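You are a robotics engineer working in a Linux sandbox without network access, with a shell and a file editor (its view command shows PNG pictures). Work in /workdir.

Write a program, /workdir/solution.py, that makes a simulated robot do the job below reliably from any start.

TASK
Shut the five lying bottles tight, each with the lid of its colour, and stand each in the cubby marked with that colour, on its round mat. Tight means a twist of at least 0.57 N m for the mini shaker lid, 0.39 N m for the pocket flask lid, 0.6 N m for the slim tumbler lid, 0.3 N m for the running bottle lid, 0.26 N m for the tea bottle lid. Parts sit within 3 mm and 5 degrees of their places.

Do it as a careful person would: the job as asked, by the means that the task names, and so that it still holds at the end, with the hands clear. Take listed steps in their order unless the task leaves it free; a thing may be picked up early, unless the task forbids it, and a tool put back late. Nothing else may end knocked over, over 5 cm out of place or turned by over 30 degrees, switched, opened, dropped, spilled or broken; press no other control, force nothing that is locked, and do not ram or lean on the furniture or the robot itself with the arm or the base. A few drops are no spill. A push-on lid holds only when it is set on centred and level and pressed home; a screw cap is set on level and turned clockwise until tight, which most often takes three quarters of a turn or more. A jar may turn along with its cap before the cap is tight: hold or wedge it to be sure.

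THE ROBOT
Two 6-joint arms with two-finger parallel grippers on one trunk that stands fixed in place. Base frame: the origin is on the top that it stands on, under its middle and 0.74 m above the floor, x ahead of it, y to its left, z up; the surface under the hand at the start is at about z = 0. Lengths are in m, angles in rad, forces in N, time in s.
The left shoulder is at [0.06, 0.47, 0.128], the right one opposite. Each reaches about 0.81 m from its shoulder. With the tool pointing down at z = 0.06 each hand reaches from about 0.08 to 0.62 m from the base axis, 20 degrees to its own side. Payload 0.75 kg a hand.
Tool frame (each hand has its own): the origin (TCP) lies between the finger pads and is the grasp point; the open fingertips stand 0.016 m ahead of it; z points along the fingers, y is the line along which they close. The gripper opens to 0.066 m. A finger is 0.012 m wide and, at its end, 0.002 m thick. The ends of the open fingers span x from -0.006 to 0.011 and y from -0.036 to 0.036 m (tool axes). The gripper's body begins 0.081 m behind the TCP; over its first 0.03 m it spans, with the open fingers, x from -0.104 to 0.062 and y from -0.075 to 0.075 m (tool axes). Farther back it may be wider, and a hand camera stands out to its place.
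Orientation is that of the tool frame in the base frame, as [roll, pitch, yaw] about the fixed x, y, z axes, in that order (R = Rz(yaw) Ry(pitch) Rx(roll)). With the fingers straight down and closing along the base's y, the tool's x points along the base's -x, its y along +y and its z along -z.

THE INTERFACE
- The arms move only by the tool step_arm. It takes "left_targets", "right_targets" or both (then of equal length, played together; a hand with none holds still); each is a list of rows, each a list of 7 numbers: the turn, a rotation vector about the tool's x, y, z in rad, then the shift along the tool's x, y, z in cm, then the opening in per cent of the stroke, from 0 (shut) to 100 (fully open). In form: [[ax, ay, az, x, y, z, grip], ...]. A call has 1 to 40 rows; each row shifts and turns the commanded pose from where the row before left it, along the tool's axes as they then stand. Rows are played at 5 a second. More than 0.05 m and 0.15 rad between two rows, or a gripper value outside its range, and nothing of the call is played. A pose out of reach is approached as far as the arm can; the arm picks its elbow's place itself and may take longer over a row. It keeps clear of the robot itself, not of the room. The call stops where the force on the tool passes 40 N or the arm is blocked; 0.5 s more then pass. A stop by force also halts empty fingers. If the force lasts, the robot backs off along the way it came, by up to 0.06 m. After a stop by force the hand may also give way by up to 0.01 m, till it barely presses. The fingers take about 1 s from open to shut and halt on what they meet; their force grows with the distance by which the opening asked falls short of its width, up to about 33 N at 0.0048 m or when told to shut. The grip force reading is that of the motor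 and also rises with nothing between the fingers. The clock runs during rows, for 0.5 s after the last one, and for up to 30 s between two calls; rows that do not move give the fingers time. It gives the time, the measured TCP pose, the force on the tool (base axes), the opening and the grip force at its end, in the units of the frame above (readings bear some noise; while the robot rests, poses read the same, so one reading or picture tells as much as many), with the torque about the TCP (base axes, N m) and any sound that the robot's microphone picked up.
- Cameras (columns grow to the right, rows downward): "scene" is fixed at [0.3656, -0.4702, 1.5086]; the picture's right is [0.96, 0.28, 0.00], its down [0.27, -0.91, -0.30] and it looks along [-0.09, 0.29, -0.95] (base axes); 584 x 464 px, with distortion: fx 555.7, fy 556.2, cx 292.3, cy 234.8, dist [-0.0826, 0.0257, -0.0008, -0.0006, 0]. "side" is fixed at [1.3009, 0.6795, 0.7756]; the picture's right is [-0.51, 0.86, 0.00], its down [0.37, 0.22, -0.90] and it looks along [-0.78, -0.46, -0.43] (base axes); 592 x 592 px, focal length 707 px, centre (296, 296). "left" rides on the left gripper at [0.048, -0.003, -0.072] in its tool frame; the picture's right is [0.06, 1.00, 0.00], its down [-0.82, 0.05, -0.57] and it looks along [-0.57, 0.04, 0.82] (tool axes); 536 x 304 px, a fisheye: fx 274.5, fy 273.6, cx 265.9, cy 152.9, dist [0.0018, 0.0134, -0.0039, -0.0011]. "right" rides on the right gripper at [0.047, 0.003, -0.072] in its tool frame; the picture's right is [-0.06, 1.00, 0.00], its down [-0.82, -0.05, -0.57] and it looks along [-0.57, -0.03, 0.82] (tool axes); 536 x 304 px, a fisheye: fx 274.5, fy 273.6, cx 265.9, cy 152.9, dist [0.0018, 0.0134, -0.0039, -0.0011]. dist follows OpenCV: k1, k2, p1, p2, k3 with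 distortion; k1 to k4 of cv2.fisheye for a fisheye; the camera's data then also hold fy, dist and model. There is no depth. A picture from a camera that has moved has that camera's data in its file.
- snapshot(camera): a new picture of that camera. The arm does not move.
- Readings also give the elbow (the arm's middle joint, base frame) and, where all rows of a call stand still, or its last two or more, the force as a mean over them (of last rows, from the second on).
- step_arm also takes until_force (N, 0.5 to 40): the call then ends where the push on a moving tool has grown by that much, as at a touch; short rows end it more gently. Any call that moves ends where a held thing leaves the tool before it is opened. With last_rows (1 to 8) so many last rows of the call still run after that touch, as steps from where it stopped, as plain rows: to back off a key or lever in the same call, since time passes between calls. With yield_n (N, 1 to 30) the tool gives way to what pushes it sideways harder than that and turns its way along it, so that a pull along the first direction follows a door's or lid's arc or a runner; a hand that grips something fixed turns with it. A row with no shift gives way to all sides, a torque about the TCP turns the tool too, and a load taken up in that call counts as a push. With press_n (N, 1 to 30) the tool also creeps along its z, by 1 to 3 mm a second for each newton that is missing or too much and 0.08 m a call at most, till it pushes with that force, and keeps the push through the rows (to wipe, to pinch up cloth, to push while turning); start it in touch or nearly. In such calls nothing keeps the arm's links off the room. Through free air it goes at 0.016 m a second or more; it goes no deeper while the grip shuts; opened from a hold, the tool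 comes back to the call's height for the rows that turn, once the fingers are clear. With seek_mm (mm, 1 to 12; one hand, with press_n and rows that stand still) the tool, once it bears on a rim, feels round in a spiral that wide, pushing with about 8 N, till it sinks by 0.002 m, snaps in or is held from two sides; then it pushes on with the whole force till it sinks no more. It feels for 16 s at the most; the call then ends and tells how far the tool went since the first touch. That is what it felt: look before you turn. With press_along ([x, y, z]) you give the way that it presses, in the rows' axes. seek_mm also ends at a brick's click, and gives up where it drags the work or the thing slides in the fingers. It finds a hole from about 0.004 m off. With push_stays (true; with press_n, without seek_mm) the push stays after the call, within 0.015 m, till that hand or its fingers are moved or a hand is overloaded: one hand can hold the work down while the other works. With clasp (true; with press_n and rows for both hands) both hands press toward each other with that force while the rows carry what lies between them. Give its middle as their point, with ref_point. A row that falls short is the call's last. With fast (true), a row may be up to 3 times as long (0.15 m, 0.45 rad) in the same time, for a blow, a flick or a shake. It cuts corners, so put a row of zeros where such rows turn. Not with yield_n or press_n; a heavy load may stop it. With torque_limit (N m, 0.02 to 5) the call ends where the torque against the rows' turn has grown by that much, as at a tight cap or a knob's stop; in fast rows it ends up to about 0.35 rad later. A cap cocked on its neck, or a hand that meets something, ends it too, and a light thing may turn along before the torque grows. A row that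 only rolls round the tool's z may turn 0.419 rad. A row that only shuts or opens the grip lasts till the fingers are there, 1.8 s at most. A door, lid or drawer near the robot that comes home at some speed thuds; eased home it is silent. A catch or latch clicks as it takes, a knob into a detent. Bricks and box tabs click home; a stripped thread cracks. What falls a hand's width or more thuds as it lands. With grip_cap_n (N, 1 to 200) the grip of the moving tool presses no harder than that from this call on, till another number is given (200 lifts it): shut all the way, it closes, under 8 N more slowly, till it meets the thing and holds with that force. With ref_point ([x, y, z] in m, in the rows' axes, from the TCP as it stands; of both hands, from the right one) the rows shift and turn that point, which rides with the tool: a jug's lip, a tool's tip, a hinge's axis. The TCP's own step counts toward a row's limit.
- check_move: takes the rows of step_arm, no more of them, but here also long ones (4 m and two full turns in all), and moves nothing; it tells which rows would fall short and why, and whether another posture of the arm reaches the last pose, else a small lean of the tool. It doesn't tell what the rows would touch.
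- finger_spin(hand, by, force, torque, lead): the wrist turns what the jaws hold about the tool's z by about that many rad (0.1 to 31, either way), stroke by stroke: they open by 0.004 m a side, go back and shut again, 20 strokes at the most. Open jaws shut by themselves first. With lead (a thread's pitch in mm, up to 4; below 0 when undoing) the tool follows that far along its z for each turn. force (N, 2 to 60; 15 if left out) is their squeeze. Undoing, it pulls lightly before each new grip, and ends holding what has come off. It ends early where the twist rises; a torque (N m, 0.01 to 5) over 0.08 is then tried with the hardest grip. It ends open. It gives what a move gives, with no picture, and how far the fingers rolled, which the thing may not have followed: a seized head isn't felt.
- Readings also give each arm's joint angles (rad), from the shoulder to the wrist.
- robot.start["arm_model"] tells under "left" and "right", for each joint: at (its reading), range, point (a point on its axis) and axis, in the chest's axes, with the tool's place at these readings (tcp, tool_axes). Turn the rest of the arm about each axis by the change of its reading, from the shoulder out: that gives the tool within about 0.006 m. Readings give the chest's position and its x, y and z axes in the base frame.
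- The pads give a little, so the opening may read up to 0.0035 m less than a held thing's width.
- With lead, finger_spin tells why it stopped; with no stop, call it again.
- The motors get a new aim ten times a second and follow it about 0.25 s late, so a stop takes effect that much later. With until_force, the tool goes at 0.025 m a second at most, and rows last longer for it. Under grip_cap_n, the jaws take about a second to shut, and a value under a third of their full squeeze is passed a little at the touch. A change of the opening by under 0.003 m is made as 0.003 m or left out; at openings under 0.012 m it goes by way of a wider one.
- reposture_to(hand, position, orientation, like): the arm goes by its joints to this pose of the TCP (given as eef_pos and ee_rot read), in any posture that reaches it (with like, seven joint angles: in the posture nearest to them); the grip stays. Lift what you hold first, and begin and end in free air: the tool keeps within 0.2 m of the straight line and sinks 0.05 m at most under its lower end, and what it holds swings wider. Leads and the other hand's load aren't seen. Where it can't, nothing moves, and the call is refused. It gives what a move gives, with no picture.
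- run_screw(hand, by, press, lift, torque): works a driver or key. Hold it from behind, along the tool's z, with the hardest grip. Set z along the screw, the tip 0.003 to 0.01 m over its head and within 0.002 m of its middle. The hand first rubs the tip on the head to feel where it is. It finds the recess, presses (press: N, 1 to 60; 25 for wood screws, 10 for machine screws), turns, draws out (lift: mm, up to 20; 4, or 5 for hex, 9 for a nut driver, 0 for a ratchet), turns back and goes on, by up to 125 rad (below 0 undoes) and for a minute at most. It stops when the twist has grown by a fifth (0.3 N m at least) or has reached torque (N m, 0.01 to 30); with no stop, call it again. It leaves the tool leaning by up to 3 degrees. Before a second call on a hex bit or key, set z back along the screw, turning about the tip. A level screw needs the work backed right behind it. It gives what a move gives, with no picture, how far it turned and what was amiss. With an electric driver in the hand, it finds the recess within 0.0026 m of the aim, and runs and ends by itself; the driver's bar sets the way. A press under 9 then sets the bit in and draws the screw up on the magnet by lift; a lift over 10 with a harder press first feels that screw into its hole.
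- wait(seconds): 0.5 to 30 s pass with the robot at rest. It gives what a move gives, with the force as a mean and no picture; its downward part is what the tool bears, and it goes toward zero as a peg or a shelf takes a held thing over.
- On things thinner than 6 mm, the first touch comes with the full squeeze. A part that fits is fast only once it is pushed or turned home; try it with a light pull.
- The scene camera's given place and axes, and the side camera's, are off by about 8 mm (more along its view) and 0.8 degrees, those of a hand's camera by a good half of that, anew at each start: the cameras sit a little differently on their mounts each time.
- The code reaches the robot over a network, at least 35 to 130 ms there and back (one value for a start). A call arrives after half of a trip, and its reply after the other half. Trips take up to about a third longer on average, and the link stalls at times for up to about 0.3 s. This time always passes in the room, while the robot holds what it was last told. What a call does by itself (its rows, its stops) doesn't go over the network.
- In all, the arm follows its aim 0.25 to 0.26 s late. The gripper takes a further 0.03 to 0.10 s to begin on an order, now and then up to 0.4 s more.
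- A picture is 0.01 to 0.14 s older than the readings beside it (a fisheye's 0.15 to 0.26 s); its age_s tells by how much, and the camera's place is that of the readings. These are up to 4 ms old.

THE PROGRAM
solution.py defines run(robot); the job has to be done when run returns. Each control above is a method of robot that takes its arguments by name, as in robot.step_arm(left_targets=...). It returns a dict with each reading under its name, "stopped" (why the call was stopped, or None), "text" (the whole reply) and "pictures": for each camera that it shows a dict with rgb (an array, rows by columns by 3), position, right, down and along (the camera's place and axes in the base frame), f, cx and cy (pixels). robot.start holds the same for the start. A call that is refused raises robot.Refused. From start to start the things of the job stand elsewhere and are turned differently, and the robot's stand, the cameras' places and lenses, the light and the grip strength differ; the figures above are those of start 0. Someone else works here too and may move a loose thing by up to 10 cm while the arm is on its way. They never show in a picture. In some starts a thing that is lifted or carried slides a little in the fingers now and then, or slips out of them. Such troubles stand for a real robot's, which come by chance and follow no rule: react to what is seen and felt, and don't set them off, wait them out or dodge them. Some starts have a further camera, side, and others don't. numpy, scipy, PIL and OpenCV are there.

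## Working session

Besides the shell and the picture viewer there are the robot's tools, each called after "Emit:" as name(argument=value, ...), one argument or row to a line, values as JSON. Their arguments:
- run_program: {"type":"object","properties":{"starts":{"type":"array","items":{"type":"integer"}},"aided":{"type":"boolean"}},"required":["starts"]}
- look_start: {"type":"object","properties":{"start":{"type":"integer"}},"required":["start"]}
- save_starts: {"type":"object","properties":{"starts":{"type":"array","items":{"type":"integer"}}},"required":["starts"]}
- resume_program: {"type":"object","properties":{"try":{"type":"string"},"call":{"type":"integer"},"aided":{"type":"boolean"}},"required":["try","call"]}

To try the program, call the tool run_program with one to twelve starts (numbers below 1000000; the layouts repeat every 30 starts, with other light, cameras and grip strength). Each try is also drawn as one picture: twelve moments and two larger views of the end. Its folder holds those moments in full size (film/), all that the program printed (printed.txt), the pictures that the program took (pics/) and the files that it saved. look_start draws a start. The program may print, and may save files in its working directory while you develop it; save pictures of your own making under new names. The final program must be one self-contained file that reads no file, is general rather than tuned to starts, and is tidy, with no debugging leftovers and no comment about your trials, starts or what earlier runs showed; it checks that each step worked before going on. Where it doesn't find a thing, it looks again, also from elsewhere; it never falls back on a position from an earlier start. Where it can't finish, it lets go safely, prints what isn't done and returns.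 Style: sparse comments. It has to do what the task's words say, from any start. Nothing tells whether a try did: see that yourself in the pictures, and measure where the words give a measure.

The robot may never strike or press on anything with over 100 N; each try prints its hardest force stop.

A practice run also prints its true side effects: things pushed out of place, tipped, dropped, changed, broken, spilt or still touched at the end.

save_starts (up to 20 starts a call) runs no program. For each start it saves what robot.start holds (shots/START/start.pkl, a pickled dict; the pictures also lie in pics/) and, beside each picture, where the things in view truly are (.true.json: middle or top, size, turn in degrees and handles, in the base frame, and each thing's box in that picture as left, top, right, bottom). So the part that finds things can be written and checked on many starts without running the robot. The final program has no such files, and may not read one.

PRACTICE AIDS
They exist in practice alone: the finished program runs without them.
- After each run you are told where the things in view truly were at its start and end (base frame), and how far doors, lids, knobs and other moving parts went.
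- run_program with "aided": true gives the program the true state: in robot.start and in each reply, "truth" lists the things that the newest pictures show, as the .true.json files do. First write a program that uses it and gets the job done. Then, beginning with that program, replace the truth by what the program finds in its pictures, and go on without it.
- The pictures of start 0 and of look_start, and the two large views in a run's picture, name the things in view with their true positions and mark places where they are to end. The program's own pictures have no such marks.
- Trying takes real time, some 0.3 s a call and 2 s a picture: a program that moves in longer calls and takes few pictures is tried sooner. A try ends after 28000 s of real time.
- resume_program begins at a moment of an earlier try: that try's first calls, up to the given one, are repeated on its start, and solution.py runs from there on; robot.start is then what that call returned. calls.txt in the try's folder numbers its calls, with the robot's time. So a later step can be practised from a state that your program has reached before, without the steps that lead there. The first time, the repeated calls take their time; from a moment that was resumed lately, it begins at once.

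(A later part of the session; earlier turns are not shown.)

```bash
cd /workdir; wc -l src/*.py; ls runs | tail -30
```

```text
  170 src/10_geometry.py
  358 src/20_vision.py
  210 src/30_world.py
  271 src/40_motion.py
  292 src/50_scene.py
  169 src/55_plans.py
  482 src/60_task.py
 1952 total
016_start9
017_start0
018_start1
018_start2
018_start4
018_start6
019_start2
020_start1
021_start10
021_start3
021_start5
021_start7
021_start8
021_start9
022_start11
022_start12
022_start14
022_start15
022_start16
022_start18
022_start19
022_start21
022_start22
022_start23
022_start24
022_start38
023_start24
024_start24
025_start24
026_start24
```

```bash
cd /workdir; cat src/60_task.py
```

```text
# ---------------------------------------------------------------- the steps of the job

def parked(side):
    return aim([0.27, 0.55 * SIDE[side], 0.3], 0, 90 * DEG)


def lookouts(side, tour):
    """Poses from which a hand's camera sees its half of the table, a little different on each tour."""
    s = SIDE[side]
    elsewhere = shift([0, (0, 0.07, -0.03)[tour % 3] * s, 0])
    return [elsewhere @ aim([0.38, 0.37 * s, 0.24], 0, 105 * DEG),
            elsewhere @ aim([0.38, 0.12 * s, 0.25], -60 * s * DEG, 90 * DEG, -1.2 * s),
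            elsewhere @ aim([0.37, 0.2 * s, 0.24], -145 * s * DEG, 30 * DEG, np.pi)]


class Job:
    PATIENCE = 5  # setbacks in a row without progress

    def __init__(self, robot):
        self.world, self.troubles = World(robot), (Trouble, robot.Refused)
        self.arms, self.bottles, self.lids = self.world.arms, self.world.bottles, self.world.lids
        self.fixed = [name for name in self.world.cameras if name not in SIDE]
        self.tours, self.slipping = 0, []

    def attempt(self, step, *arguments):
        try:
            step(*arguments)
            return True
        except self.troubles as trouble:
            print('Setback:', trouble)
            return False

    # ------------------------------------------------------------ looking

    def park(self, *arms):
        for arm in arms:
            if apart(arm.T, parked(arm.side))[0] > 0.06:
                arm.travel(parked(arm.side))

    def scan(self, name):
        world = self.world
        world.snapshot(name)
        if world.rack.shape.order or world.find_rack(name):
            world.study(name)
            for tint, bottle in self.bottles.items():
                if bottle.capped and not bottle.tight and world.find(name, self.lids[tint]):
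                    bottle.shape, bottle.turned = bottle.model.bottle, 0

    def survey(self):
        world = self.world
        for name in self.fixed:
            if not world.rack.shape.order:
                world.find_rack(name)
        self.park(*self.arms.values())
        for name in self.fixed:
            if name == self.fixed[0] or not all(thing.found for thing in world.wanted):
                self.scan(name)
        for arm in self.arms.values():
            for T in lookouts(arm.side, self.tours):
                if self.attempt(arm.travel, T):
                    self.scan(arm.side)
            self.park(arm)
        self.tours += 1
        if not world.rack.shape.order:
            raise Trouble('the cubbies are not in sight')
        for bottle in self.bottles.values():
            if bottle.tight and not bottle.found:  # a cubby hides it from all but a look from straight ahead
                bottle.rest_at(cubby(world, bottle, 0), 0.005)

    def sees(self, arm, thing):
        """Looks through a hand's camera; false if the thing should show in it and does not."""
        for _ in range(2):
            seen = self.world.look(arm.side).get(thing)
            if thing.found and (not seen or seen.support > max(0.5 * seen.against, 0.15 * seen.count - 5)):
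                return True
        thing.found = bool(thing.parent)
        return False

    def watch(self, arm, thing):
        if not self.sees(arm, thing):
            raise Trouble('the %s is not where it should be' % thing.name)

    # ------------------------------------------------------------ taking and setting down

    def squeeze(self, arm, thing, height):
        arm.grip(0)
        if abs(arm.width + 0.001 - thing.shape.girth(height)) > 0.004:
            raise Trouble('the %s hand did not get hold of the %s' % (arm.side, thing.name))

    def close_on(self, arm, thing, grip, toward):
        """Shuts the fingers on a thing that lies between them."""
        arm.settle(twirled(thing.T, toward) @ grip)
        self.squeeze(arm, thing, grip[2, 3])
        self.attach(arm, thing, grip, toward)

    def attach(self, arm, thing, grip, toward):
        T = inverse(arm.T) @ twirled(thing.T, toward)
        centred = apply(T, Z * grip[2, 3])
        T = shift(centred * [1, 0, 1]) @ pose(rotation(-T[1, 2] * np.cross(T[:3, 2], Y)), 0) @ shift(-centred) @ T
        thing.put(T, [0.3 * DEG, 0.8 * DEG, 0.3 * DEG, 0.0012, 0.0003, 0.0012], arm.tool, np.zeros(3))
        arm.load = thing

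    def release(self, arm, width=OPEN, sigma=0.003):
        self.world.come_to_rest(arm.load, sigma)
        arm.load = None
        arm.grip(width)

    def approach(self, arm, thing, grip, toward):
        """Brings the open fingers round a thing by sight; false if it turns out to have been moved."""
        planned = thing.T

        def stays():
            return (self.sees(arm, thing) and angle_between(thing.T[:3, 2], planned[:3, 2]) < 0.2
                    and np.linalg.norm(thing.middle - apply(planned, thing.shape.middle)) < 0.02)

        def short_by(distance):
            return twirled(thing.T, toward) @ grip @ shift(-Z * distance)

        clear = 0.045 if thing.is_lid or abs(grip[2, 2]) > 0.99 else 0.06
        arm.travel(short_by(clear), 0.015)
        if not stays():
            return False
        arm.glide(short_by(clear - 0.012))
        if not stays():
            return False
        arm.settle(short_by(clear - 0.015), 0.002)
        arm.glide(short_by(0), 0.04)
        if stays():
            return True
        arm.glide(arm.T @ shift(-Z * clear))
        return False

    def pick(self, arm, thing, grip):
        for _ in range(4):
            for name in self.fixed:
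                if not thing.found:
                    self.world.look(name)
            score, toward = plan_pick(self.world, arm.side, thing, grip, True)
            if score < 0 or not thing.found:
                break
            if self.approach(arm, thing, grip, toward):
                self.close_on(arm, thing, grip, toward)
                arm.glide(shift(Z * 0.025) @ arm.T)
                return self.watch(arm, thing)
        raise Trouble('the %s hand cannot take the %s' % (arm.side, thing.name))

    def lower(self, arm, T):
        """Lowers the load from just over the pose T till it is borne."""
        thing, start = arm.load, T @ inverse(arm.load.local)
        for depth in np.arange(0.002, 0.015, 0.003):
            arm.glide(shift(-Z * depth) @ start, 0.03)
            if arm.T[2, 3] > start[2, 3] - depth + 0.0015:
                return
        raise Trouble('the %s meets nothing to stand on' % thing.name)

    def stand(self, arm, T):
        """Carries the load to the upright pose T and lets go of it there."""
        thing = arm.load
        arm.travel(shift(Z * 0.025) @ T @ inverse(thing.local), 0.015)
        self.watch(arm, thing)
        arm.glide(shift(Z * 0.006) @ T @ inverse(thing.local))
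        self.lower(arm, T)
        self.release(arm)

    def move(self, thing, side, grip):
        arm = self.arms[side]
        thing.moves += 1
        self.park(self.arms[OTHER[side]])
        self.pick(arm, thing, grip)
        self.put_aside(arm)

    def put_aside(self, arm):
        thing = arm.load
        value, T = plan_spot(self.world, arm.side, thing, inverse(thing.local), True)
        if value < 0:
            raise Trouble('no place for the %s' % thing.name)
        self.stand(arm, T)
        arm.glide(arm.T @ shift(-Z * 0.05))
        self.watch(arm, thing)

    # ------------------------------------------------------------ shutting a bottle

    def shut(self, bottle, side, grip, station):
        holder, screwer, lid = self.arms[side], self.arms[OTHER[side]], self.lids[bottle.model.tint]
        if bottle.capped:
            self.park(screwer)
        else:
            self.park(holder)
            self.pick(screwer, lid, crown_grip(lid))
            screwer.travel(self.waiting_pose(screwer), 0.015)
        self.pick(holder, bottle, grip)
        self.stand(holder, station)
        self.watch(holder, bottle)
        self.close_on(holder, bottle, grip, station[:3, 0])
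        if bottle.capped:
            screwer.travel(self.crown(bottle, SWEEP[0], 0.035), 0.01)
            self.watch(screwer, bottle)
            screwer.settle(self.crown(bottle, SWEEP[0], 0.03), 0.002)
        else:
            self.set_on(screwer, bottle, lid)
        self.screw(screwer, bottle)
        screwer.glide(shift(Z * 0.035) @ screwer.T)
        self.release(holder)
        holder.glide(holder.T @ shift(-Z * 0.055))
        self.watch(holder, bottle)

    def waiting_pose(self, arm):
        poses = placed(*grid([0.34, 0.38, 0.42], np.array([0.18, 0.24, 0.3]) * SIDE[arm.side]), 0.19) @ grip_at(0, 90)
        return poses[arm.space().rating(poses).argmax()]

    def crown(self, bottle, heading, above=0.0):
        return twirled(bottle.T, level(heading)) @ shift(Z * above) @ crown_grip(bottle)

    def set_on(self, arm, bottle, lid):
        """Sets the held lid on the bottle's neck."""
        heading, mouth = 20 * DEG * SIDE[arm.side], bottle.shape.height

        def over(height, aside=0.0):
            return twirled(bottle.T, level(heading)) @ shift([0, aside, mouth + height]) @ inverse(lid.local)

        def sunk():
            return apply(inverse(bottle.T), lid.T[:3, 3])[2] < mouth - 0.0055

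        for _ in range(3):
            arm.travel(over(0.014, 0.04 * SIDE[arm.side]), 0.01)
            self.watch(arm, bottle)
            arm.glide(over(0.008))
            for _ in range(2):
                self.watch(arm, lid)
                arm.settle(over(0.005))
            arm.glide(over(-0.009), 0.02)
            if not sunk():
                arm.glide(shift(-Z * 0.003) @ arm.T, 0.02)
            if not sunk():
                arm.play([], 2, press_n=6, seek_mm=5)
            if sunk():
                self.world.centre(lid, bottle, mouth, [0, 1])
                arm.load, bottle.shape, lid.found = None, bottle.model.shut, False
                return
            arm.settle(over(0.016), 0.004)
            lid.unsettle(0.003)
            bottle.unsettle(0.001)
        raise Trouble('the %s does not go onto the neck' % lid.name)

    def take_crown(self, arm, bottle):
        """Takes the lid afresh, at the start of a stroke."""
        above = max(0, bottle.model.travel - bottle.model.lead * bottle.turned) - 0.002
        arm.grip(OPEN)
        arm.settle(self.crown(bottle, arm.heading, above), 0.003)
        arm.roll(arm.heading - SWEEP[0], 0.35)
        arm.settle(self.crown(bottle, SWEEP[0], above), 0.002)
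        height = crown_grip(bottle)[2, 3]
        self.squeeze(arm, bottle, height)
        self.world.centre(arm.tool, bottle, height, [1])

    def stroke(self, arm, bottle, end, **options):
        start = arm.heading
        stopped = arm.roll(start - end, 0.13, bottle.model.lead, **options)
        bottle.turned += start - arm.heading
        return stopped

    def screw(self, arm, bottle):
        """Turns the lid clockwise, stroke by stroke, till it takes its twist with a margin."""
        margins, snug = [1.25, 1.12, 1.08, 1.04], False
        for _ in range(14):
            self.take_crown(arm, bottle)
            if not snug:
                snug = self.stroke(arm, bottle, SWEEP[-1], torque_limit=0.15)
                if snug and bottle.turned < 4:  # too early to be tight: it has caught
                    self.stroke(arm, bottle, SWEEP[0])
                    snug = False
            elif arm.roll(0.3, 0.02, torque_limit=margins[0] * bottle.model.twist):
                arm.roll(0.07, 0.015)  # a stop makes the wrist spring back, so end on a forward twist
                break
            elif arm.twist < 0.33:
                snug = False
            elif len(margins) > 1:
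                margins.pop(0)
            else:
                self.slipping.append(bottle)
                break
        else:
            raise Trouble('the %s lid does not get tight' % bottle.model.name)
        bottle.tight = True
        arm.grip(OPEN)

    # ------------------------------------------------------------ standing a bottle in its cubby

    def off_mat(self, bottle):
        return (bottle.T - cubby(self.world, bottle, 0))[:3, 3] * [1, 1, 0]

    def slide(self, arm, place, grip, way, start, end):
        path = solve_joints(arm.side, lane(place, grip, way, np.linspace(start, end, 9)))
        if not followable(path):
            raise Trouble('the %s arm cannot follow the way to the cubby' % arm.side)
        arm.follow(path, 0.04)

    def carry_in(self, arm, heading):
        bottle = arm.load

        def hover():
            return shift(Z * HOVER) @ cubby(self.world, bottle, heading)

        room, way = plan_lane(self.world, arm.side, bottle, inverse(bottle.local), hover(), True)
        if room < -0.003:
            raise Trouble('the way to the %s cubby is not free' % bottle.model.tint)
        arm.travel(lane(hover(), inverse(bottle.local), way, np.ones(1))[0], 0.012)
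        for start, end in ((1, 0.8), (0.8, 0.4), (0.4, 0)):
            self.watch(arm, bottle)
            self.slide(arm, hover(), inverse(bottle.local), way, start, end)

    def seat(self, arm, heading, bias):
        """Lowers the load onto its mat, and again if it strays on the way down."""
        bottle, stray = arm.load, np.zeros(3)
        for retry in range(9):
            if retry:
                arm.settle(shift(Z * 0.008) @ arm.T, 0.003)
            bottle.unsettle(0.0007)
            self.watch(arm, bottle)
            aimed = shift(-bias - stray) @ cubby(self.world, bottle, heading)
            arm.settle(shift(Z * 0.006) @ aimed @ inverse(bottle.local), 0.0015)
            self.lower(arm, aimed)
            miss = self.off_mat(bottle) + bias
            if np.linalg.norm(miss) < 0.001 + 0.00015 * retry:
                return
            stray += miss / 5

    def shelve(self, bottle, side, grip, heading):
        world, arm = self.world, self.arms[side]
        toward, bias = cubby(world, bottle, heading)[:3, 0], np.zeros(3)

        def reach(*shares):
            for start, end in zip(shares, shares[1:]):
                self.slide(arm, twirled(bottle.T, toward), grip, way, start, end)
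                self.watch(arm, bottle)

        self.park(self.arms[OTHER[side]])
        if world.floor(bottle.middle):
            way = plan_lane(world, side, bottle, grip, twirled(bottle.T, toward), False)[1]
            arm.travel(lane(twirled(bottle.T, toward), grip, way, np.ones(1))[0], 0.012)
            arm.grip(release_width(bottle, grip))
            self.watch(arm, bottle)
            reach(1, 0.6)
        else:
            self.pick(arm, bottle, grip)
            self.carry_in(arm, heading)
        for retry in itertools.count():
            if arm.load:
                self.seat(arm, heading, bias)
                self.release(arm, release_width(bottle, grip))
                way = plan_lane(world, side, bottle, grip, twirled(bottle.T, toward), False)[1]
                reach(0, 0.6)
                bias = (bias + self.off_mat(bottle) / 2).clip(-0.003, 0.003)
            tolerance = min(0.0025, 0.0018 + 0.0002 * retry + 0.0005 * bottle.setbacks)
            if np.linalg.norm(self.off_mat(bottle)) < tolerance or retry == 5:
                break
            reach(0.6, 0.35, 0)
            self.close_on(arm, bottle, grip, toward)
            arm.settle(shift(Z * 0.008) @ arm.T, 0.003)
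        reach(0.6, 1)
        arm.grip(OPEN)
        bottle.shelved = bottle.lean == UPRIGHT and np.linalg.norm(self.off_mat(bottle)) < 0.0025
        if not bottle.shelved:
            raise Trouble('the %s is off its mat' % bottle.name)

    # ------------------------------------------------------------ choosing what to do

    def direct_step(self):
        """The shelving or shutting that is best done next, and how much room it has."""
        world = self.world
        pending = [bottle for bottle in self.bottles.values() if bottle.found and not bottle.shelved]
        pending = [bottle for bottle in pending if bottle.setbacks <= 1 + min(b.setbacks for b in pending)]
        for bottle in sorted(pending, key=lambda b: abs(b.middle[1])):
            if bottle.tight and bottle.lean == UPRIGHT:
                score, plan = plan_shelving(world, bottle)
                if score > FEASIBLE:
                    return np.inf, self.shelve, plan
        ready = [b for b in pending if not b.tight and (b.capped or self.lids[b.model.tint].found)]
        score, plan = max((plan_shutting(world, bottle) for bottle in ready), key=lambda p: p[0], default=(-1, None))
        return score, self.shut, plan

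    def room_after(self, thing, spot):
        """How much room the next direct step would have with a thing moved to a spot."""
        saved, state = self.world.belief.copy(), dict(vars(thing))
        thing.rest_at(spot, 0)
        score = self.direct_step()[0]
        self.world.belief.restore(saved)
        vars(thing).update(state)
        return score

    def next_step(self):
        world = self.world
        world.look(self.fixed[0])
        for world.nudge in (0.0, 0.016):
            score, step, plan = self.direct_step()
            movable = [t for t in world.things if not t.shelved and t.moves < 4 and not world.floor(t.middle)]
            for thing in movable if score < np.inf else ():
                if thing.tight and (thing.lean != UPRIGHT or abs(thing.middle[1]) < 0.3):
                    value, move, _ = plan_moving(world, thing)
                    if value > 0:
                        return self.move, move
            if score > ROOMY:
                return step, plan
            clearing = []
            for thing in sorted(movable, key=lambda t: 0.2 * t.moves + abs(t.middle[1])):
                value, move, spot = plan_moving(world, thing)
                if value > 0 and self.room_after(thing, spot) > max(score, FEASIBLE) + 0.002:
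                    return self.move, move
                if value > 0 and not thing.moves:
                    clearing.append(move)
            if score > FEASIBLE:
                return step, plan
            if clearing and (world.nudge or abs(clearing[0][0].middle[1]) < 0.25):
                return self.move, clearing[0]
        raise Trouble('nothing more is in sight and within reach')

    # ------------------------------------------------------------ getting over a setback

    def free_hand(self, arm):
        """Lets go of what stands by itself, notes a drop, and backs off."""
        if arm.load:
            arm.grip(0)
            if arm.width < 0.02:
                self.release(arm, 0, 0.012)
            elif self.world.borne(arm.load):
                self.release(arm, arm.width + 0.008)
        elif arm.width > 0.02 and not arm.opening:
            arm.grip(arm.width + 0.012)
        arm.withdraw()

    def put_down_here(self, arm):
        """Lowers the load straight down till it is borne, and lets go."""
        spheres = arm.load.shape.spheres()
        height = (apply(arm.load.T, spheres[:, :3])[:, 2] - spheres[:, 3]).min() - self.world.floor(arm.load.middle)
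        self.attempt(lambda: arm.glide(shift(-Z * (height + 0.004)) @ arm.T, 0.03, until_force=15))
        self.release(arm, OPEN, 0.012)
        arm.withdraw()

    def let_go(self):
        """Sets down whatever is still held and takes both hands out of the way."""
        for arm in sorted(self.arms.values(), key=lambda arm: -arm.T[2, 3]):
            self.attempt(self.free_hand, arm)
        for arm in sorted(self.arms.values(), key=lambda arm: 1 + arm.load.is_lid if arm.load else 0):
            for step in (self.put_aside, self.put_aside, self.put_down_here):
                if arm.load and not self.attempt(step, arm):
                    self.attempt(self.free_hand, arm)
            if not self.attempt(self.park, arm):
                self.attempt(arm.withdraw)
            if not arm.load and arm.opening < 100:
                self.attempt(arm.grip, OPEN)

    def work(self):
        self.survey()
        while not all(bottle.shelved for bottle in self.bottles.values()):
            step, (thing, *plan) = self.next_step()
            try:
                step(thing, *plan)
            except self.troubles:
                thing.setbacks += 1
                raise
            thing.setbacks = 0

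    def progress(self):
        return sum(bottle.capped + bottle.tight + int(bottle.shelved) for bottle in self.bottles.values())


def run(robot):
    job, best, setbacks = Job(robot), 0, 0
    while setbacks < job.PATIENCE and not job.attempt(job.work):
        setbacks = 1 if job.progress() > best else setbacks + 1
        best = max(best, job.progress())
        job.let_go()
    job.let_go()
    for bottle in job.bottles.values():
        if not bottle.tight:
            print('Not done: the %s is not shut tight.' % bottle.name)
        if bottle in job.slipping:
            print('Not sure: the %s slipped in the fingers before its lid took the full twist.' % bottle.name)
        if not bottle.shelved:
            print('Not done: the %s is not on its mat.' % bottle.name)
```

```bash
cd /workdir; cat src/40_motion.py src/55_plans.py
```

```text
# ---------------------------------------------------------------- clearance and routes

class Trouble(Exception):
    """A step did not go as it should."""


def arm_cover():
    """Spheres round the left arm's links, in mm: link, x, y, z, radius, and the way they slide as the fingers open."""
    rows = []
    for s in (1, -1):
        rows += [(1, 60, 22 * s, 300, 31, 0), (1, 25, 20 * s, 295, 28, 0)]
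        rows += [(2, 0, (28 - 22 * t) * s, 200 * t, 23, 0) for t in np.linspace(0.2, 1, 5)]
        rows += [(3, 3, 10 * s, z, 26, 0) for z in (235, 268, 300)] + [(3, 8 * s, -31, z, 16, 0) for z in (212, 230)]
        rows += [(5, x, y * s, -92, 20, 0) for x in (-12, 8) for y in (20, 57)]
        rows += [(5, -97, 10 * s, -111, 17, 0), (5, -75, 10 * s, -119, 16, 0)]
        rows += [(5, x, y * s, z, r, s) for x, y, z, r in (
            (4, 0, 12, 4.5), (4, 2, 3, 6), (2, 4.5, -10, 8), (-7, 10, -27, 9), (9, 10, -27, 9),
            (-14, 13, -48, 12), (12, 13, -48, 12), (0, 16, -66, 17))]
        rows += [(5, min(14 - z / 3, 27), min(1.3 - 0.47 * z, 19) * s, z, 6, s) for z in range(-14, -51, -6)]
    rows += [(1, 0, 0, z, 26, 0) for z in range(130, 280, 24)]
    rows += [(4, 0, 0, 35, 32, 0), (5, 0, 0, -140, 30, 0), (5, -8, 0, -105, 33, 0), (5, -48, 0, -118, 16, 0),
             (5, 50, 0, -80, 14, 0), (5, 30, 0, -82, 16, 0)]
    rows = np.array(rows)
    return rows[:, 0].astype(int), rows[:, 1:4] / 1000, rows[:, 4] / 1000, rows[:, 5]


COVER_LINK, COVER_AT, COVER_RADIUS, COVER_SLIDE = arm_cover()


def arm_spheres(side, q, width):
    F = link_frames(side, q)[..., COVER_LINK, :3, :]
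    at = (COVER_AT + np.outer(COVER_SLIDE, Y) * width / 2) * [1, SIDE[side], 1]
    return np.einsum('...ij,...j->...i', F[..., :3], at) + F[..., 3], COVER_RADIUS


class Space:
    """How far one arm and its load stay from the table, the rack, the things and the other arm."""
    SPAN, SLACK = 0.67, 0.004  # the fingertips are slimmer than their spheres

    def __init__(self, side, width, rack, things, other=None, load=None):
        self.side, self.width, self.other = side, width, other
        self.rack, self.things = (inverse(rack.T), rack.shape), [(inverse(T), *rest) for T, *rest in things]
        self.load = np.zeros((0, 4))
        if load:
            T, shape = load
            self.load = np.c_[apply(T, shape.spheres()[:, :3]), shape.spheres()[:, 3]]

    def gap(self, postures, landing=False):
        """At a landing the fingers and the load are meant to come near the table or the cubby's floor."""
        postures = np.asarray(postures)
        gaps = np.full(postures.shape[:-1], -1.0)
        valid = ((postures > LOW) & (postures < HIGH)).all(-1)
        q = postures[valid]
        if len(q):
            gaps[valid] = np.concatenate([self.measure(q[k:k + 300], landing) for k in range(0, len(q), 300)])
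        return gaps

    def measure(self, q, landing):
        centres, radii = arm_spheres(self.side, q, self.width)
        centres = np.concatenate([centres, apply(forward(self.side, q), self.load[:, :3])], 1)
        radii, carried = np.r_[radii, self.load[:, 3]], np.ones(len(self.load), bool)
        fingers = landing & np.r_[COVER_SLIDE != 0, ~carried]
        raised = centres + Z * 0.03 * (landing & np.r_[COVER_SLIDE != 0, carried] & (centres[..., 2] < 0.06))[..., None]
        near = [raised[..., 2], self.SPAN - np.abs(centres[..., 1]), self.rack[1].distance(apply(self.rack[0], raised))]
        near += [shape.distance(apply(T, centres)) + give * fingers for T, shape, give in self.things]
        foot = np.linalg.norm(centres[..., :2] - shoulder(self.side)[:2], axis=-1) - 0.12
        near.append(np.where(np.r_[COVER_LINK > 2, carried], foot, 1))
        if self.other:
            near.append((cdist(centres.reshape(-1, 3), self.other[0]) - self.other[1]).min(1).reshape(len(q), -1))
        return (np.min(near, 0) - radii).min(1)

    def rating(self, poses, stretch=0.75):
        """The gap at landing poses, less a charge for a stretched arm and for joints near their ends."""
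        q = solve_joints(self.side, poses)
        spare = np.minimum(q - LOW, HIGH - q).min(-1)
        charge = 0.25 * (stretch - q[..., 2]).clip(0) ** 2 + 0.1 * (0.12 - spare).clip(0)
        gap = self.gap(q, True)
        return np.minimum(gap, 0.02 + 0.05 * (gap - 0.02)) - np.nan_to_num(charge)


def fill(corners, step=0.03):
    """Postures along the straight joint-space legs between corners."""
    legs = [np.linspace(a, b, 1 + max(1, int(np.ceil((np.abs(b - a) * REACH).max() / step / REACH[0]))))[1:]
            for a, b in zip(corners, corners[1:])]
    return np.vstack([corners[:1]] + legs)


REACH = np.array([0.55, 0.55, 0.45, 0.25, 0.25, 0.12])  # about how far a radian of each joint moves the hand


def route(space, start, goal, margin=0.025, keep_low=False):
    """A short way between two postures, bent by two random corners where the straight one is not clear."""
    if not followable(np.array([goal, goal])):
        raise Trouble('out of the reach of the %s arm' % space.side)
    ends = space.gap([start, goal])
    rng = np.random.default_rng(0)
    best, least = None, np.inf
    spread = np.array([1, 1, 1, 1.5, 1.2, 1.5])
    corners = np.array([start + (goal - start) / 3, goal + (start - goal) / 3])

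    def cost(pair):
        path = fill([start, *pair, goal], 0.04)
        run = np.r_[0, np.cumsum(np.linalg.norm(np.diff(path, axis=0) * REACH, axis=1))]
        wanted = np.minimum(margin, np.minimum(ends[0] + 0.25 * run, ends[1] + 0.25 * (run[-1] - run)) - 0.002)
        short = (wanted - space.gap(path)).clip(0)
        height = forward(space.side, path)[:, 2, 3].mean() * 3 * keep_low
        return run[-1] + height + 30 * short.max() + 5 * short.mean() * len(path) ** 0.5, short.max(), path

    for attempt in range(700):
        scale = rng.choice([0.05, 0.12, 0.3, 0.6])
        pair = corners + (attempt > 0) * scale * spread * rng.normal(size=(2, 6)) * (rng.random((2, 6)) < 0.5)
        if attempt % 10 == 1:
            pair = np.array([start, goal]) + rng.random() * np.array([0, -0.5, -0.1, 0, 0, 0])
        pair = pair.clip(LOW + 0.02, HIGH - 0.02)
        value, short, path = cost(pair)
        if value < least:
            corners, least, best = pair, value, (short, path)
        if best[0] == 0 and (attempt >= 120 or attempt == 0 and not keep_low):
            break
    if best[0] > margin / 2:
        raise Trouble('no clear way for the %s arm' % space.side)
    return best[1]


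def straight(side, A, B):
    distance, angle = apart(A, B)
    shares = np.linspace(0, 1, 2 + int(max(distance / 0.008, angle / 0.04)))
    return solve_joints(side, np.array([between(A, B, share) for share in shares]))


def followable(path):
    return bool(((path > LOW) & (path < HIGH)).all() and np.abs(np.diff(path, axis=0)).max() < 0.4)


# ---------------------------------------------------------------- moving an arm

def yielding(side, q):
    """How far each joint trails its aim through friction, and how far it droops under the arm's weight."""
    weight = np.linalg.norm(link_frames(side, q)[[2, 4, 5], :2, 3] - shoulder(side)[:2], axis=1) @ [7.2, 9.3, 4]
    return np.array([4, 0.5 + 1.35 * weight, 5.5, 3, 2, 4.5]) / 1000, np.array([0, 3.8 * weight, 0, 0, 0, 0]) / 1000


class Arm:
    FINEST = np.array([0.7, 1.2, 1.5, 2, 2, 3]) / 1000

    def __init__(self, world, side):
        self.world, self.side = world, side
        self.linkage = Linkage(world.belief, side, world.reading)
        self.tool = Frame(world.belief, np.eye(4), [0, 0, 0, 0.0003, 0.0003, 0.0015], self.linkage, Fingers(self.width))
        self.flank, self.opening, self.load = np.zeros(6), 100, None

    @property
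    def width(self):
        return self.world.reading[self.side + '_width']

    @property
    def twist(self):
        """The torque against a clockwise roll."""
        return -self.T[:3, 2] @ self.world.reading[self.side + '_ft_torque']

    @property
    def T(self):
        return self.tool.T

    @property
    def q(self):
        return solve_joints(self.side, self.T)

    @property
    def heading(self):
        """Where the side of a downward hand that has no camera points."""
        return bearing(-self.T[:3, 0])

    def spheres(self):
        return arm_spheres(self.side, self.q, self.width)

    def space(self):
        load = self.load and (self.load.local, self.load.shape)
        return self.world.space(self.side, [self.load], self.width, load, True)

    def to_read(self, postures):
        """What the joints read when the fingers truly are where these postures put them."""
        return solve_joints(self.side, forward(self.side, postures) @ inverse(self.tool.local)) - self.linkage.error

    def call(self, control, passed=(), **arguments):
        reading = self.world.reading = getattr(self.world.robot, control)(**arguments)
        self.linkage.advance([*passed, read_joints(reading, self.side)])
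        other = self.world.arms[OTHER[self.side]]
        other.linkage.advance([read_joints(reading, other.side)])
        return reading

    def play(self, postures, rest=1, opening=None, **options):
        """Runs the joints through postures, aiming past them by their friction; gives the reason of a stop.
        Before the fingers take a new opening the aim is eased, lest the arm creep on."""
        q, flank, aims = self.linkage.read, self.flank, []
        for posture in [q, *postures]:
            flank = np.clip(flank + (posture - q) / self.FINEST, -1, 1)
            friction, droop = yielding(self.side, posture)
            aims.append(posture + flank * friction - droop)
            q = posture
        if opening is not None:
            aims.append(q - droop)
        poses = forward(self.side, np.array(aims))
        steps = [inverse(A) @ B for A, B in zip(poses, poses[1:])]
        rows = [np.r_[rotvec(S[:3, :3]), 100 * S[:3, 3], self.opening].round(6).tolist() for S in steps]
        self.opening = self.opening if opening is None else opening
        rows += [[0] * 6 + [self.opening]] * rest
        stopped = self.call('step_arm', postures[:-1], **{self.side + '_targets': rows}, **options)['stopped']
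        aimed = self.linkage.read if stopped or 'press_n' in options else aims[-1]
        self.flank = np.clip((aimed + droop - self.linkage.read) / friction, -1, 1)
        return stopped

    def follow(self, path, speed, **options):
        """Runs along a path of true postures, easing in and out."""
        path = self.to_read(path)
        path += np.linspace(1, 0, len(path))[:, None] * (self.linkage.read - path[0])
        poses = forward(self.side, path)
        moves = np.array([apart(A, B) for A, B in zip(poses, poses[1:])])
        ticks = np.max([moves[:, 0] / (speed / 5), moves[:, 1] / 0.085, np.abs(np.diff(path, axis=0)).max(1) / 0.13], 0)
        clock = np.r_[0, np.cumsum(ticks + 1e-6)]
        count = int(np.ceil(clock[-1] + 1.5))
        pace = np.minimum(1, np.minimum(np.arange(count) + 1, count - np.arange(count)) / 2.5)
        when = np.cumsum(pace) / pace.sum() * clock[-1]
        postures = np.array([np.interp(when, clock, joint) for joint in path.T]).T
        for part in np.array_split(postures, 1 + count // 39):
            stopped = self.play(part, **options)
            if stopped:
                raise Trouble('the %s arm was stopped: %s' % (self.side, stopped))

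    def glide(self, T, speed=0.06, **options):
        path = straight(self.side, self.T, T)
        if not followable(path):
            raise Trouble('the %s arm cannot go straight there' % self.side)
        self.follow(path, speed, **options)

    def travel(self, T, margin=0.025):
        path = route(self.space(), self.q, solve_joints(self.side, T), margin, bool(self.load))
        self.follow(path, 0.13 if self.load else 0.17)

    def withdraw(self):
        """Backs straight out of a tight place, by the way that leaves the most room."""
        back, lengths = -self.T[:3, 2], np.arange(0, 0.1, 0.01)
        flat = back * [1, 1, 0]
        ways = unit(np.array([back, flat, flat + 0.2 * Z, back + Z, Z]))
        poses = placed(*(ways.T[..., None] * lengths)) @ self.T
        gaps = self.space().gap(solve_joints(self.side, poses))
        merit = 3 * np.minimum.accumulate(gaps, 1) + gaps.clip(max=0.02) - 0.02 * lengths
        way, length = np.unravel_index(merit.argmax(), merit.shape)
        if length:
            self.glide(poses[way, length], 0.04)

    def settle(self, T, within=0.001):
        """Nudges the arm till the tool is at T."""
        for _ in range(5):
            distance, angle = apart(self.T, T)
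            if distance < within and angle < 8 * within:
                return
            self.glide(T)
            if np.linalg.norm((self.T - T)[:2, 3]) > 0.011:
                raise Trouble('the %s hand is held back' % self.side)

    def grip(self, width):
        self.play([], opening=min(100.0, 100 * float(width) / OPEN))

    def roll(self, angle, step, lead=0.0, **options):
        """Turns the wrist clockwise by steps, sinking by lead for each radian; gives the reason of a stop."""
        angles = np.linspace(0, angle, 2 + int(abs(angle) / step))[1:]
        postures = solve_joints(self.side, forward(self.side, self.linkage.read) @ placed(0, 0, lead * angles, angles))
        if not followable(np.vstack([self.linkage.read, postures])):
            raise Trouble('the %s wrist cannot turn that far' % self.side)
        return self.play(postures, **options)


# ---------------------------------------------------------------- plans
# A grip is a tool pose in a round thing's frame; it heads along the frame's x, which may be twirled at will.

HEADINGS = np.arange(24) * 15 * DEG
SWEEP = np.linspace(90, -90, 7) * DEG  # headings of a screwing stroke that keep the hand's bulge off the rack
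FEASIBLE, ROOMY, HOVER = 0.002, 0.005, 0.008


def grip_at(height, pitch, camera_on_top=False, short=0.0):
    return aim([0, 0, height], 0, pitch * DEG, np.pi * camera_on_top) @ shift(-Z * short)


def crown_grip(thing):
    """From straight above, on a lid."""
    return grip_at(thing.model.skirt + thing.model.seat * thing.capped - 0.003, 90)


def holding_grips(bottle):
    return [grip_at(bottle.model.bottle.height - 0.055, pitch) for pitch in (3, 10)]


def shelving_grip(bottle, pitch, share=0.4):
    return grip_at(bottle.model.seat + share * bottle.model.skirt + 0.004 * (pitch > 20), pitch, True, 0.006)


def carrying_grips(thing):
    if thing.is_lid:
        return [grip_at(thing.model.skirt - 0.004, pitch, top) for pitch in (90, 70, 50) for top in (False, True)]
    if not thing.capped or thing.lean == LYING:
        return [grip_at(thing.shape.height / 2 + rise, pitch, top)
                for rise in (0.015, 0.035) for pitch in (10, 25) for top in (False, True)]
    return [crown_grip(thing)] + [grip_at(0.1, pitch, top) for pitch in (15, 40) for top in (False, True)]


def release_width(thing, grip):
    return thing.shape.girth(grip[2, 3]) + 0.006


def rate_stand(world, side, thing, grip, poses, ignore=(), other_arm=False):
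    """How well an arm can take a thing at these poses, or set it there."""
    ignore, tools = [thing, *ignore], poses @ grip
    empty, loaded = (world.space(side, ignore, OPEN, load, other_arm) for load in (None, (inverse(grip), thing.shape)))
    scores = loaded.rating(tools)
    good = scores > 0
    scores[good] = np.min([scores[good], empty.rating(tools[good] @ shift(-Z * 0.045), 0.55),
                           loaded.rating(shift(Z * 0.025) @ tools[good], 0.55)], 0)
    return scores


def plan_pick(world, side, thing, grip, other_arm=False):
    """The best way for the thing's x to point when it is gripped, and its rating."""
    toward = -Z[None] if thing.lean == LYING else level(HEADINGS)
    scores = rate_stand(world, side, thing, grip, twirled(thing.T, toward), (), other_arm)
    return scores.max(), toward[scores.argmax()]


def plan_shutting(world, bottle):
    """Which arm holds the bottle, by which grip and where, while the other screws the lid on."""
    model, lid = bottle.model, None if bottle.capped else world.lids[bottle.model.tint]
    best = (-1, None)
    for holder, screwer in OTHER.items():
        picks = [(plan_pick(world, holder, bottle, grip)[0], grip) for grip in holding_grips(bottle)]
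        fetch = plan_pick(world, screwer, lid, crown_grip(lid))[0] if lid else 1
        if min(fetch, max(score for score, _ in picks)) < FEASIBLE:
            continue
        x, y = grid(np.arange(0.3, 0.44, 0.01), np.arange(-0.02, 0.13, 0.01) * SIDE[screwer])
        above = world.space(screwer, [bottle, lid])
        strokes = np.min([above.rating(placed(x, y, 0, SWEEP[:, None]) @ grip_at(height + model.skirt, 90), stretch)
                          for height, stretch in ((model.seat, 0.75), (model.seat + 0.035, 0.55))], (0, 1))
        k, heading = grid(np.flatnonzero(strokes > 0), np.arange(70, 171, 10) * DEG * SIDE[screwer])
        k = k.astype(int)
        poses = placed(x[k], y[k], 0, heading)
        for pick, grip in picks if len(k) else ():
            scores = np.minimum(strokes[k], rate_stand(world, holder, bottle, grip, poses, [lid]))
            score = min(scores.max(), pick + 0.005, fetch + 0.005) if pick >= FEASIBLE else -1
            best = max(best, (score, (bottle, holder, grip, poses[scores.argmax()])), key=lambda plan: plan[0])
    return best


def lane(place, grip, way, shares):
    """Tool poses from a bottle's place in a cubby (share 0) out to the open (share 1)."""
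    swing, dip, rise = way
    late = (1.5 * shares - 0.5).clip(0)
    out = placed(-0.085 * shares, 0, rise * shares)
    return place @ turn(2, swing * late) @ out @ grip @ turn(1, -dip * shares)


def cubby(world, bottle, heading):
    return world.rack.T @ placed(*world.rack.shape.mat(bottle.model.tint), np.pi + heading)


def plan_lane(world, side, bottle, grip, place, loaded):
    """The best way into a cubby with the bottle, or out of it with the fingers just clear of it."""
    if loaded:
        space = world.space(side, [bottle], bottle.shape.girth(grip[2, 3]), (inverse(grip), bottle.shape))
    else:
        space = world.space(side, [bottle], release_width(bottle, grip))
    ways = grid(np.array([0, -20, 20, -40, 40]) * DEG, np.array([0, 8, 16]) * DEG, [0.012, 0.03]).T
    poses = np.array([lane(place, grip, way, np.linspace(0.125, 1, 8)) for way in ways])
    ratings = space.rating(poses, 0.6)
    scores = ratings.min(1) + 0.1 * ratings[:, -1] - np.abs(ways) @ [0.001, 0.003, 0]
    return ratings[scores.argmax()].min(), ways[scores.argmax()]


def plan_shelving(world, bottle):
    """Which arm stands a shut bottle in its cubby, by which grip and heading; there a tight fit has to do."""
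    finals, headings = [], np.arange(-12, 13, 1.5) * DEG
    places = placed(0, 0, np.array([[0], [HOVER]])) @ cubby(world, bottle, headings)
    for side, share, pitch in itertools.product(SIDE, (0.25, 0.4, 0.6), np.arange(10, 29, 2.5)):
        grip = shelving_grip(bottle, pitch, share)
        space = world.space(side, [bottle], release_width(bottle, grip), (inverse(grip), bottle.shape))
        scores = space.rating(places @ grip).min(0) - 0.002 * np.abs(headings) - 0.004 * abs(share - 0.4)
        if scores.max() > -ROOMY:
            pick = 1 if world.floor(bottle.middle) else plan_pick(world, side, bottle, grip)[0]
            finals += [(min(scores[k] + ROOMY, pick), side, grip, headings[k]) for k in np.argsort(-scores)[:3]]
    best = (-1, None)
    for score, side, grip, heading in sorted(finals, key=lambda final: -final[0]):
        for height, loaded in ((0, False), (HOVER, True)):
            if score > max(best[0], 0):
                place = shift(Z * height) @ cubby(world, bottle, heading)
                score = min(score, plan_lane(world, side, bottle, grip, place, loaded)[0] + ROOMY)
        best = max(best, (score, (bottle, side, grip, heading)), key=lambda plan: plan[0])
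    return best


def free_spots(world, thing):
    """Places on the table for a thing, and how well each keeps it out of the way."""
    x, y = grid(np.arange(0.2, 0.48, 0.03), np.arange(-0.6, 0.61, 0.03))
    points = np.c_[x, y, 0 * x + 0.02]
    room = np.min([t.shape.distance(apply(inverse(t.T), points)) for t in [world.rack, *world.things] if t is not thing], 0)
    room -= thing.shape.radius
    ahead, aside, _ = apply(inverse(world.rack.T), points).T
    if thing.is_lid:
        merit = np.minimum(room, 0.05) + np.minimum(np.abs(y), 0.25) / 2 + np.minimum(ahead, 0.15) / 4
    else:
        merit = np.minimum(room, 0.12) + np.minimum(np.abs(aside), 0.47) / 2
    usable = (room > 0.025) & ((ahead > 0) | (np.abs(aside) > Rack.HALF))
    return x[usable], y[usable], merit[usable]


def plan_spot(world, side, thing, grip, other_arm=False):
    """Where an arm best stands a thing, so that the arm that needs it next can take it."""
    x, y, merit = free_spots(world, thing)
    if thing.is_lid:
        user, next_grip = 'left' if world.bottles[thing.model.tint].middle[1] < 0 else 'right', crown_grip(thing)
    elif thing.tight:
        user, next_grip = 'left' if cubby(world, thing, 0)[1, 3] > -0.03 else 'right', shelving_grip(thing, 20)
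    else:
        user, next_grip = side, holding_grips(thing)[-1]
    poses = placed(x[:, None], y[:, None], 0, HEADINGS[::2])
    wanted = rate_stand(world, user, thing, next_grip, poses).max(1, initial=-1)
    merit = 0.3 * (wanted > 0) + merit + 4 * wanted.clip(0)
    scores = rate_stand(world, side, thing, grip, poses, (), other_arm)
    value = np.where(scores > FEASIBLE, 4 * scores + merit[:, None], -1)
    return (value.max(), poses.reshape(-1, 4, 4)[value.argmax()]) if value.size else (-1, None)


def plan_moving(world, thing):
    """Which arm moves a thing out of the way and by which grip, and where it would go."""
    best = (-1, None, None)
    for side in SIDE:
        picks = [(plan_pick(world, side, thing, grip)[0] - 0.003 * abs(grip[0, 2]), grip) for grip in carrying_grips(thing)]
        for score, grip in sorted(picks, key=lambda pick: -pick[0])[:2]:
            if score > 0:
                value, spot = plan_spot(world, side, thing, grip)
                best = max(best, (value + 4 * score, (thing, side, grip), spot), key=lambda plan: plan[0])
    return best
```

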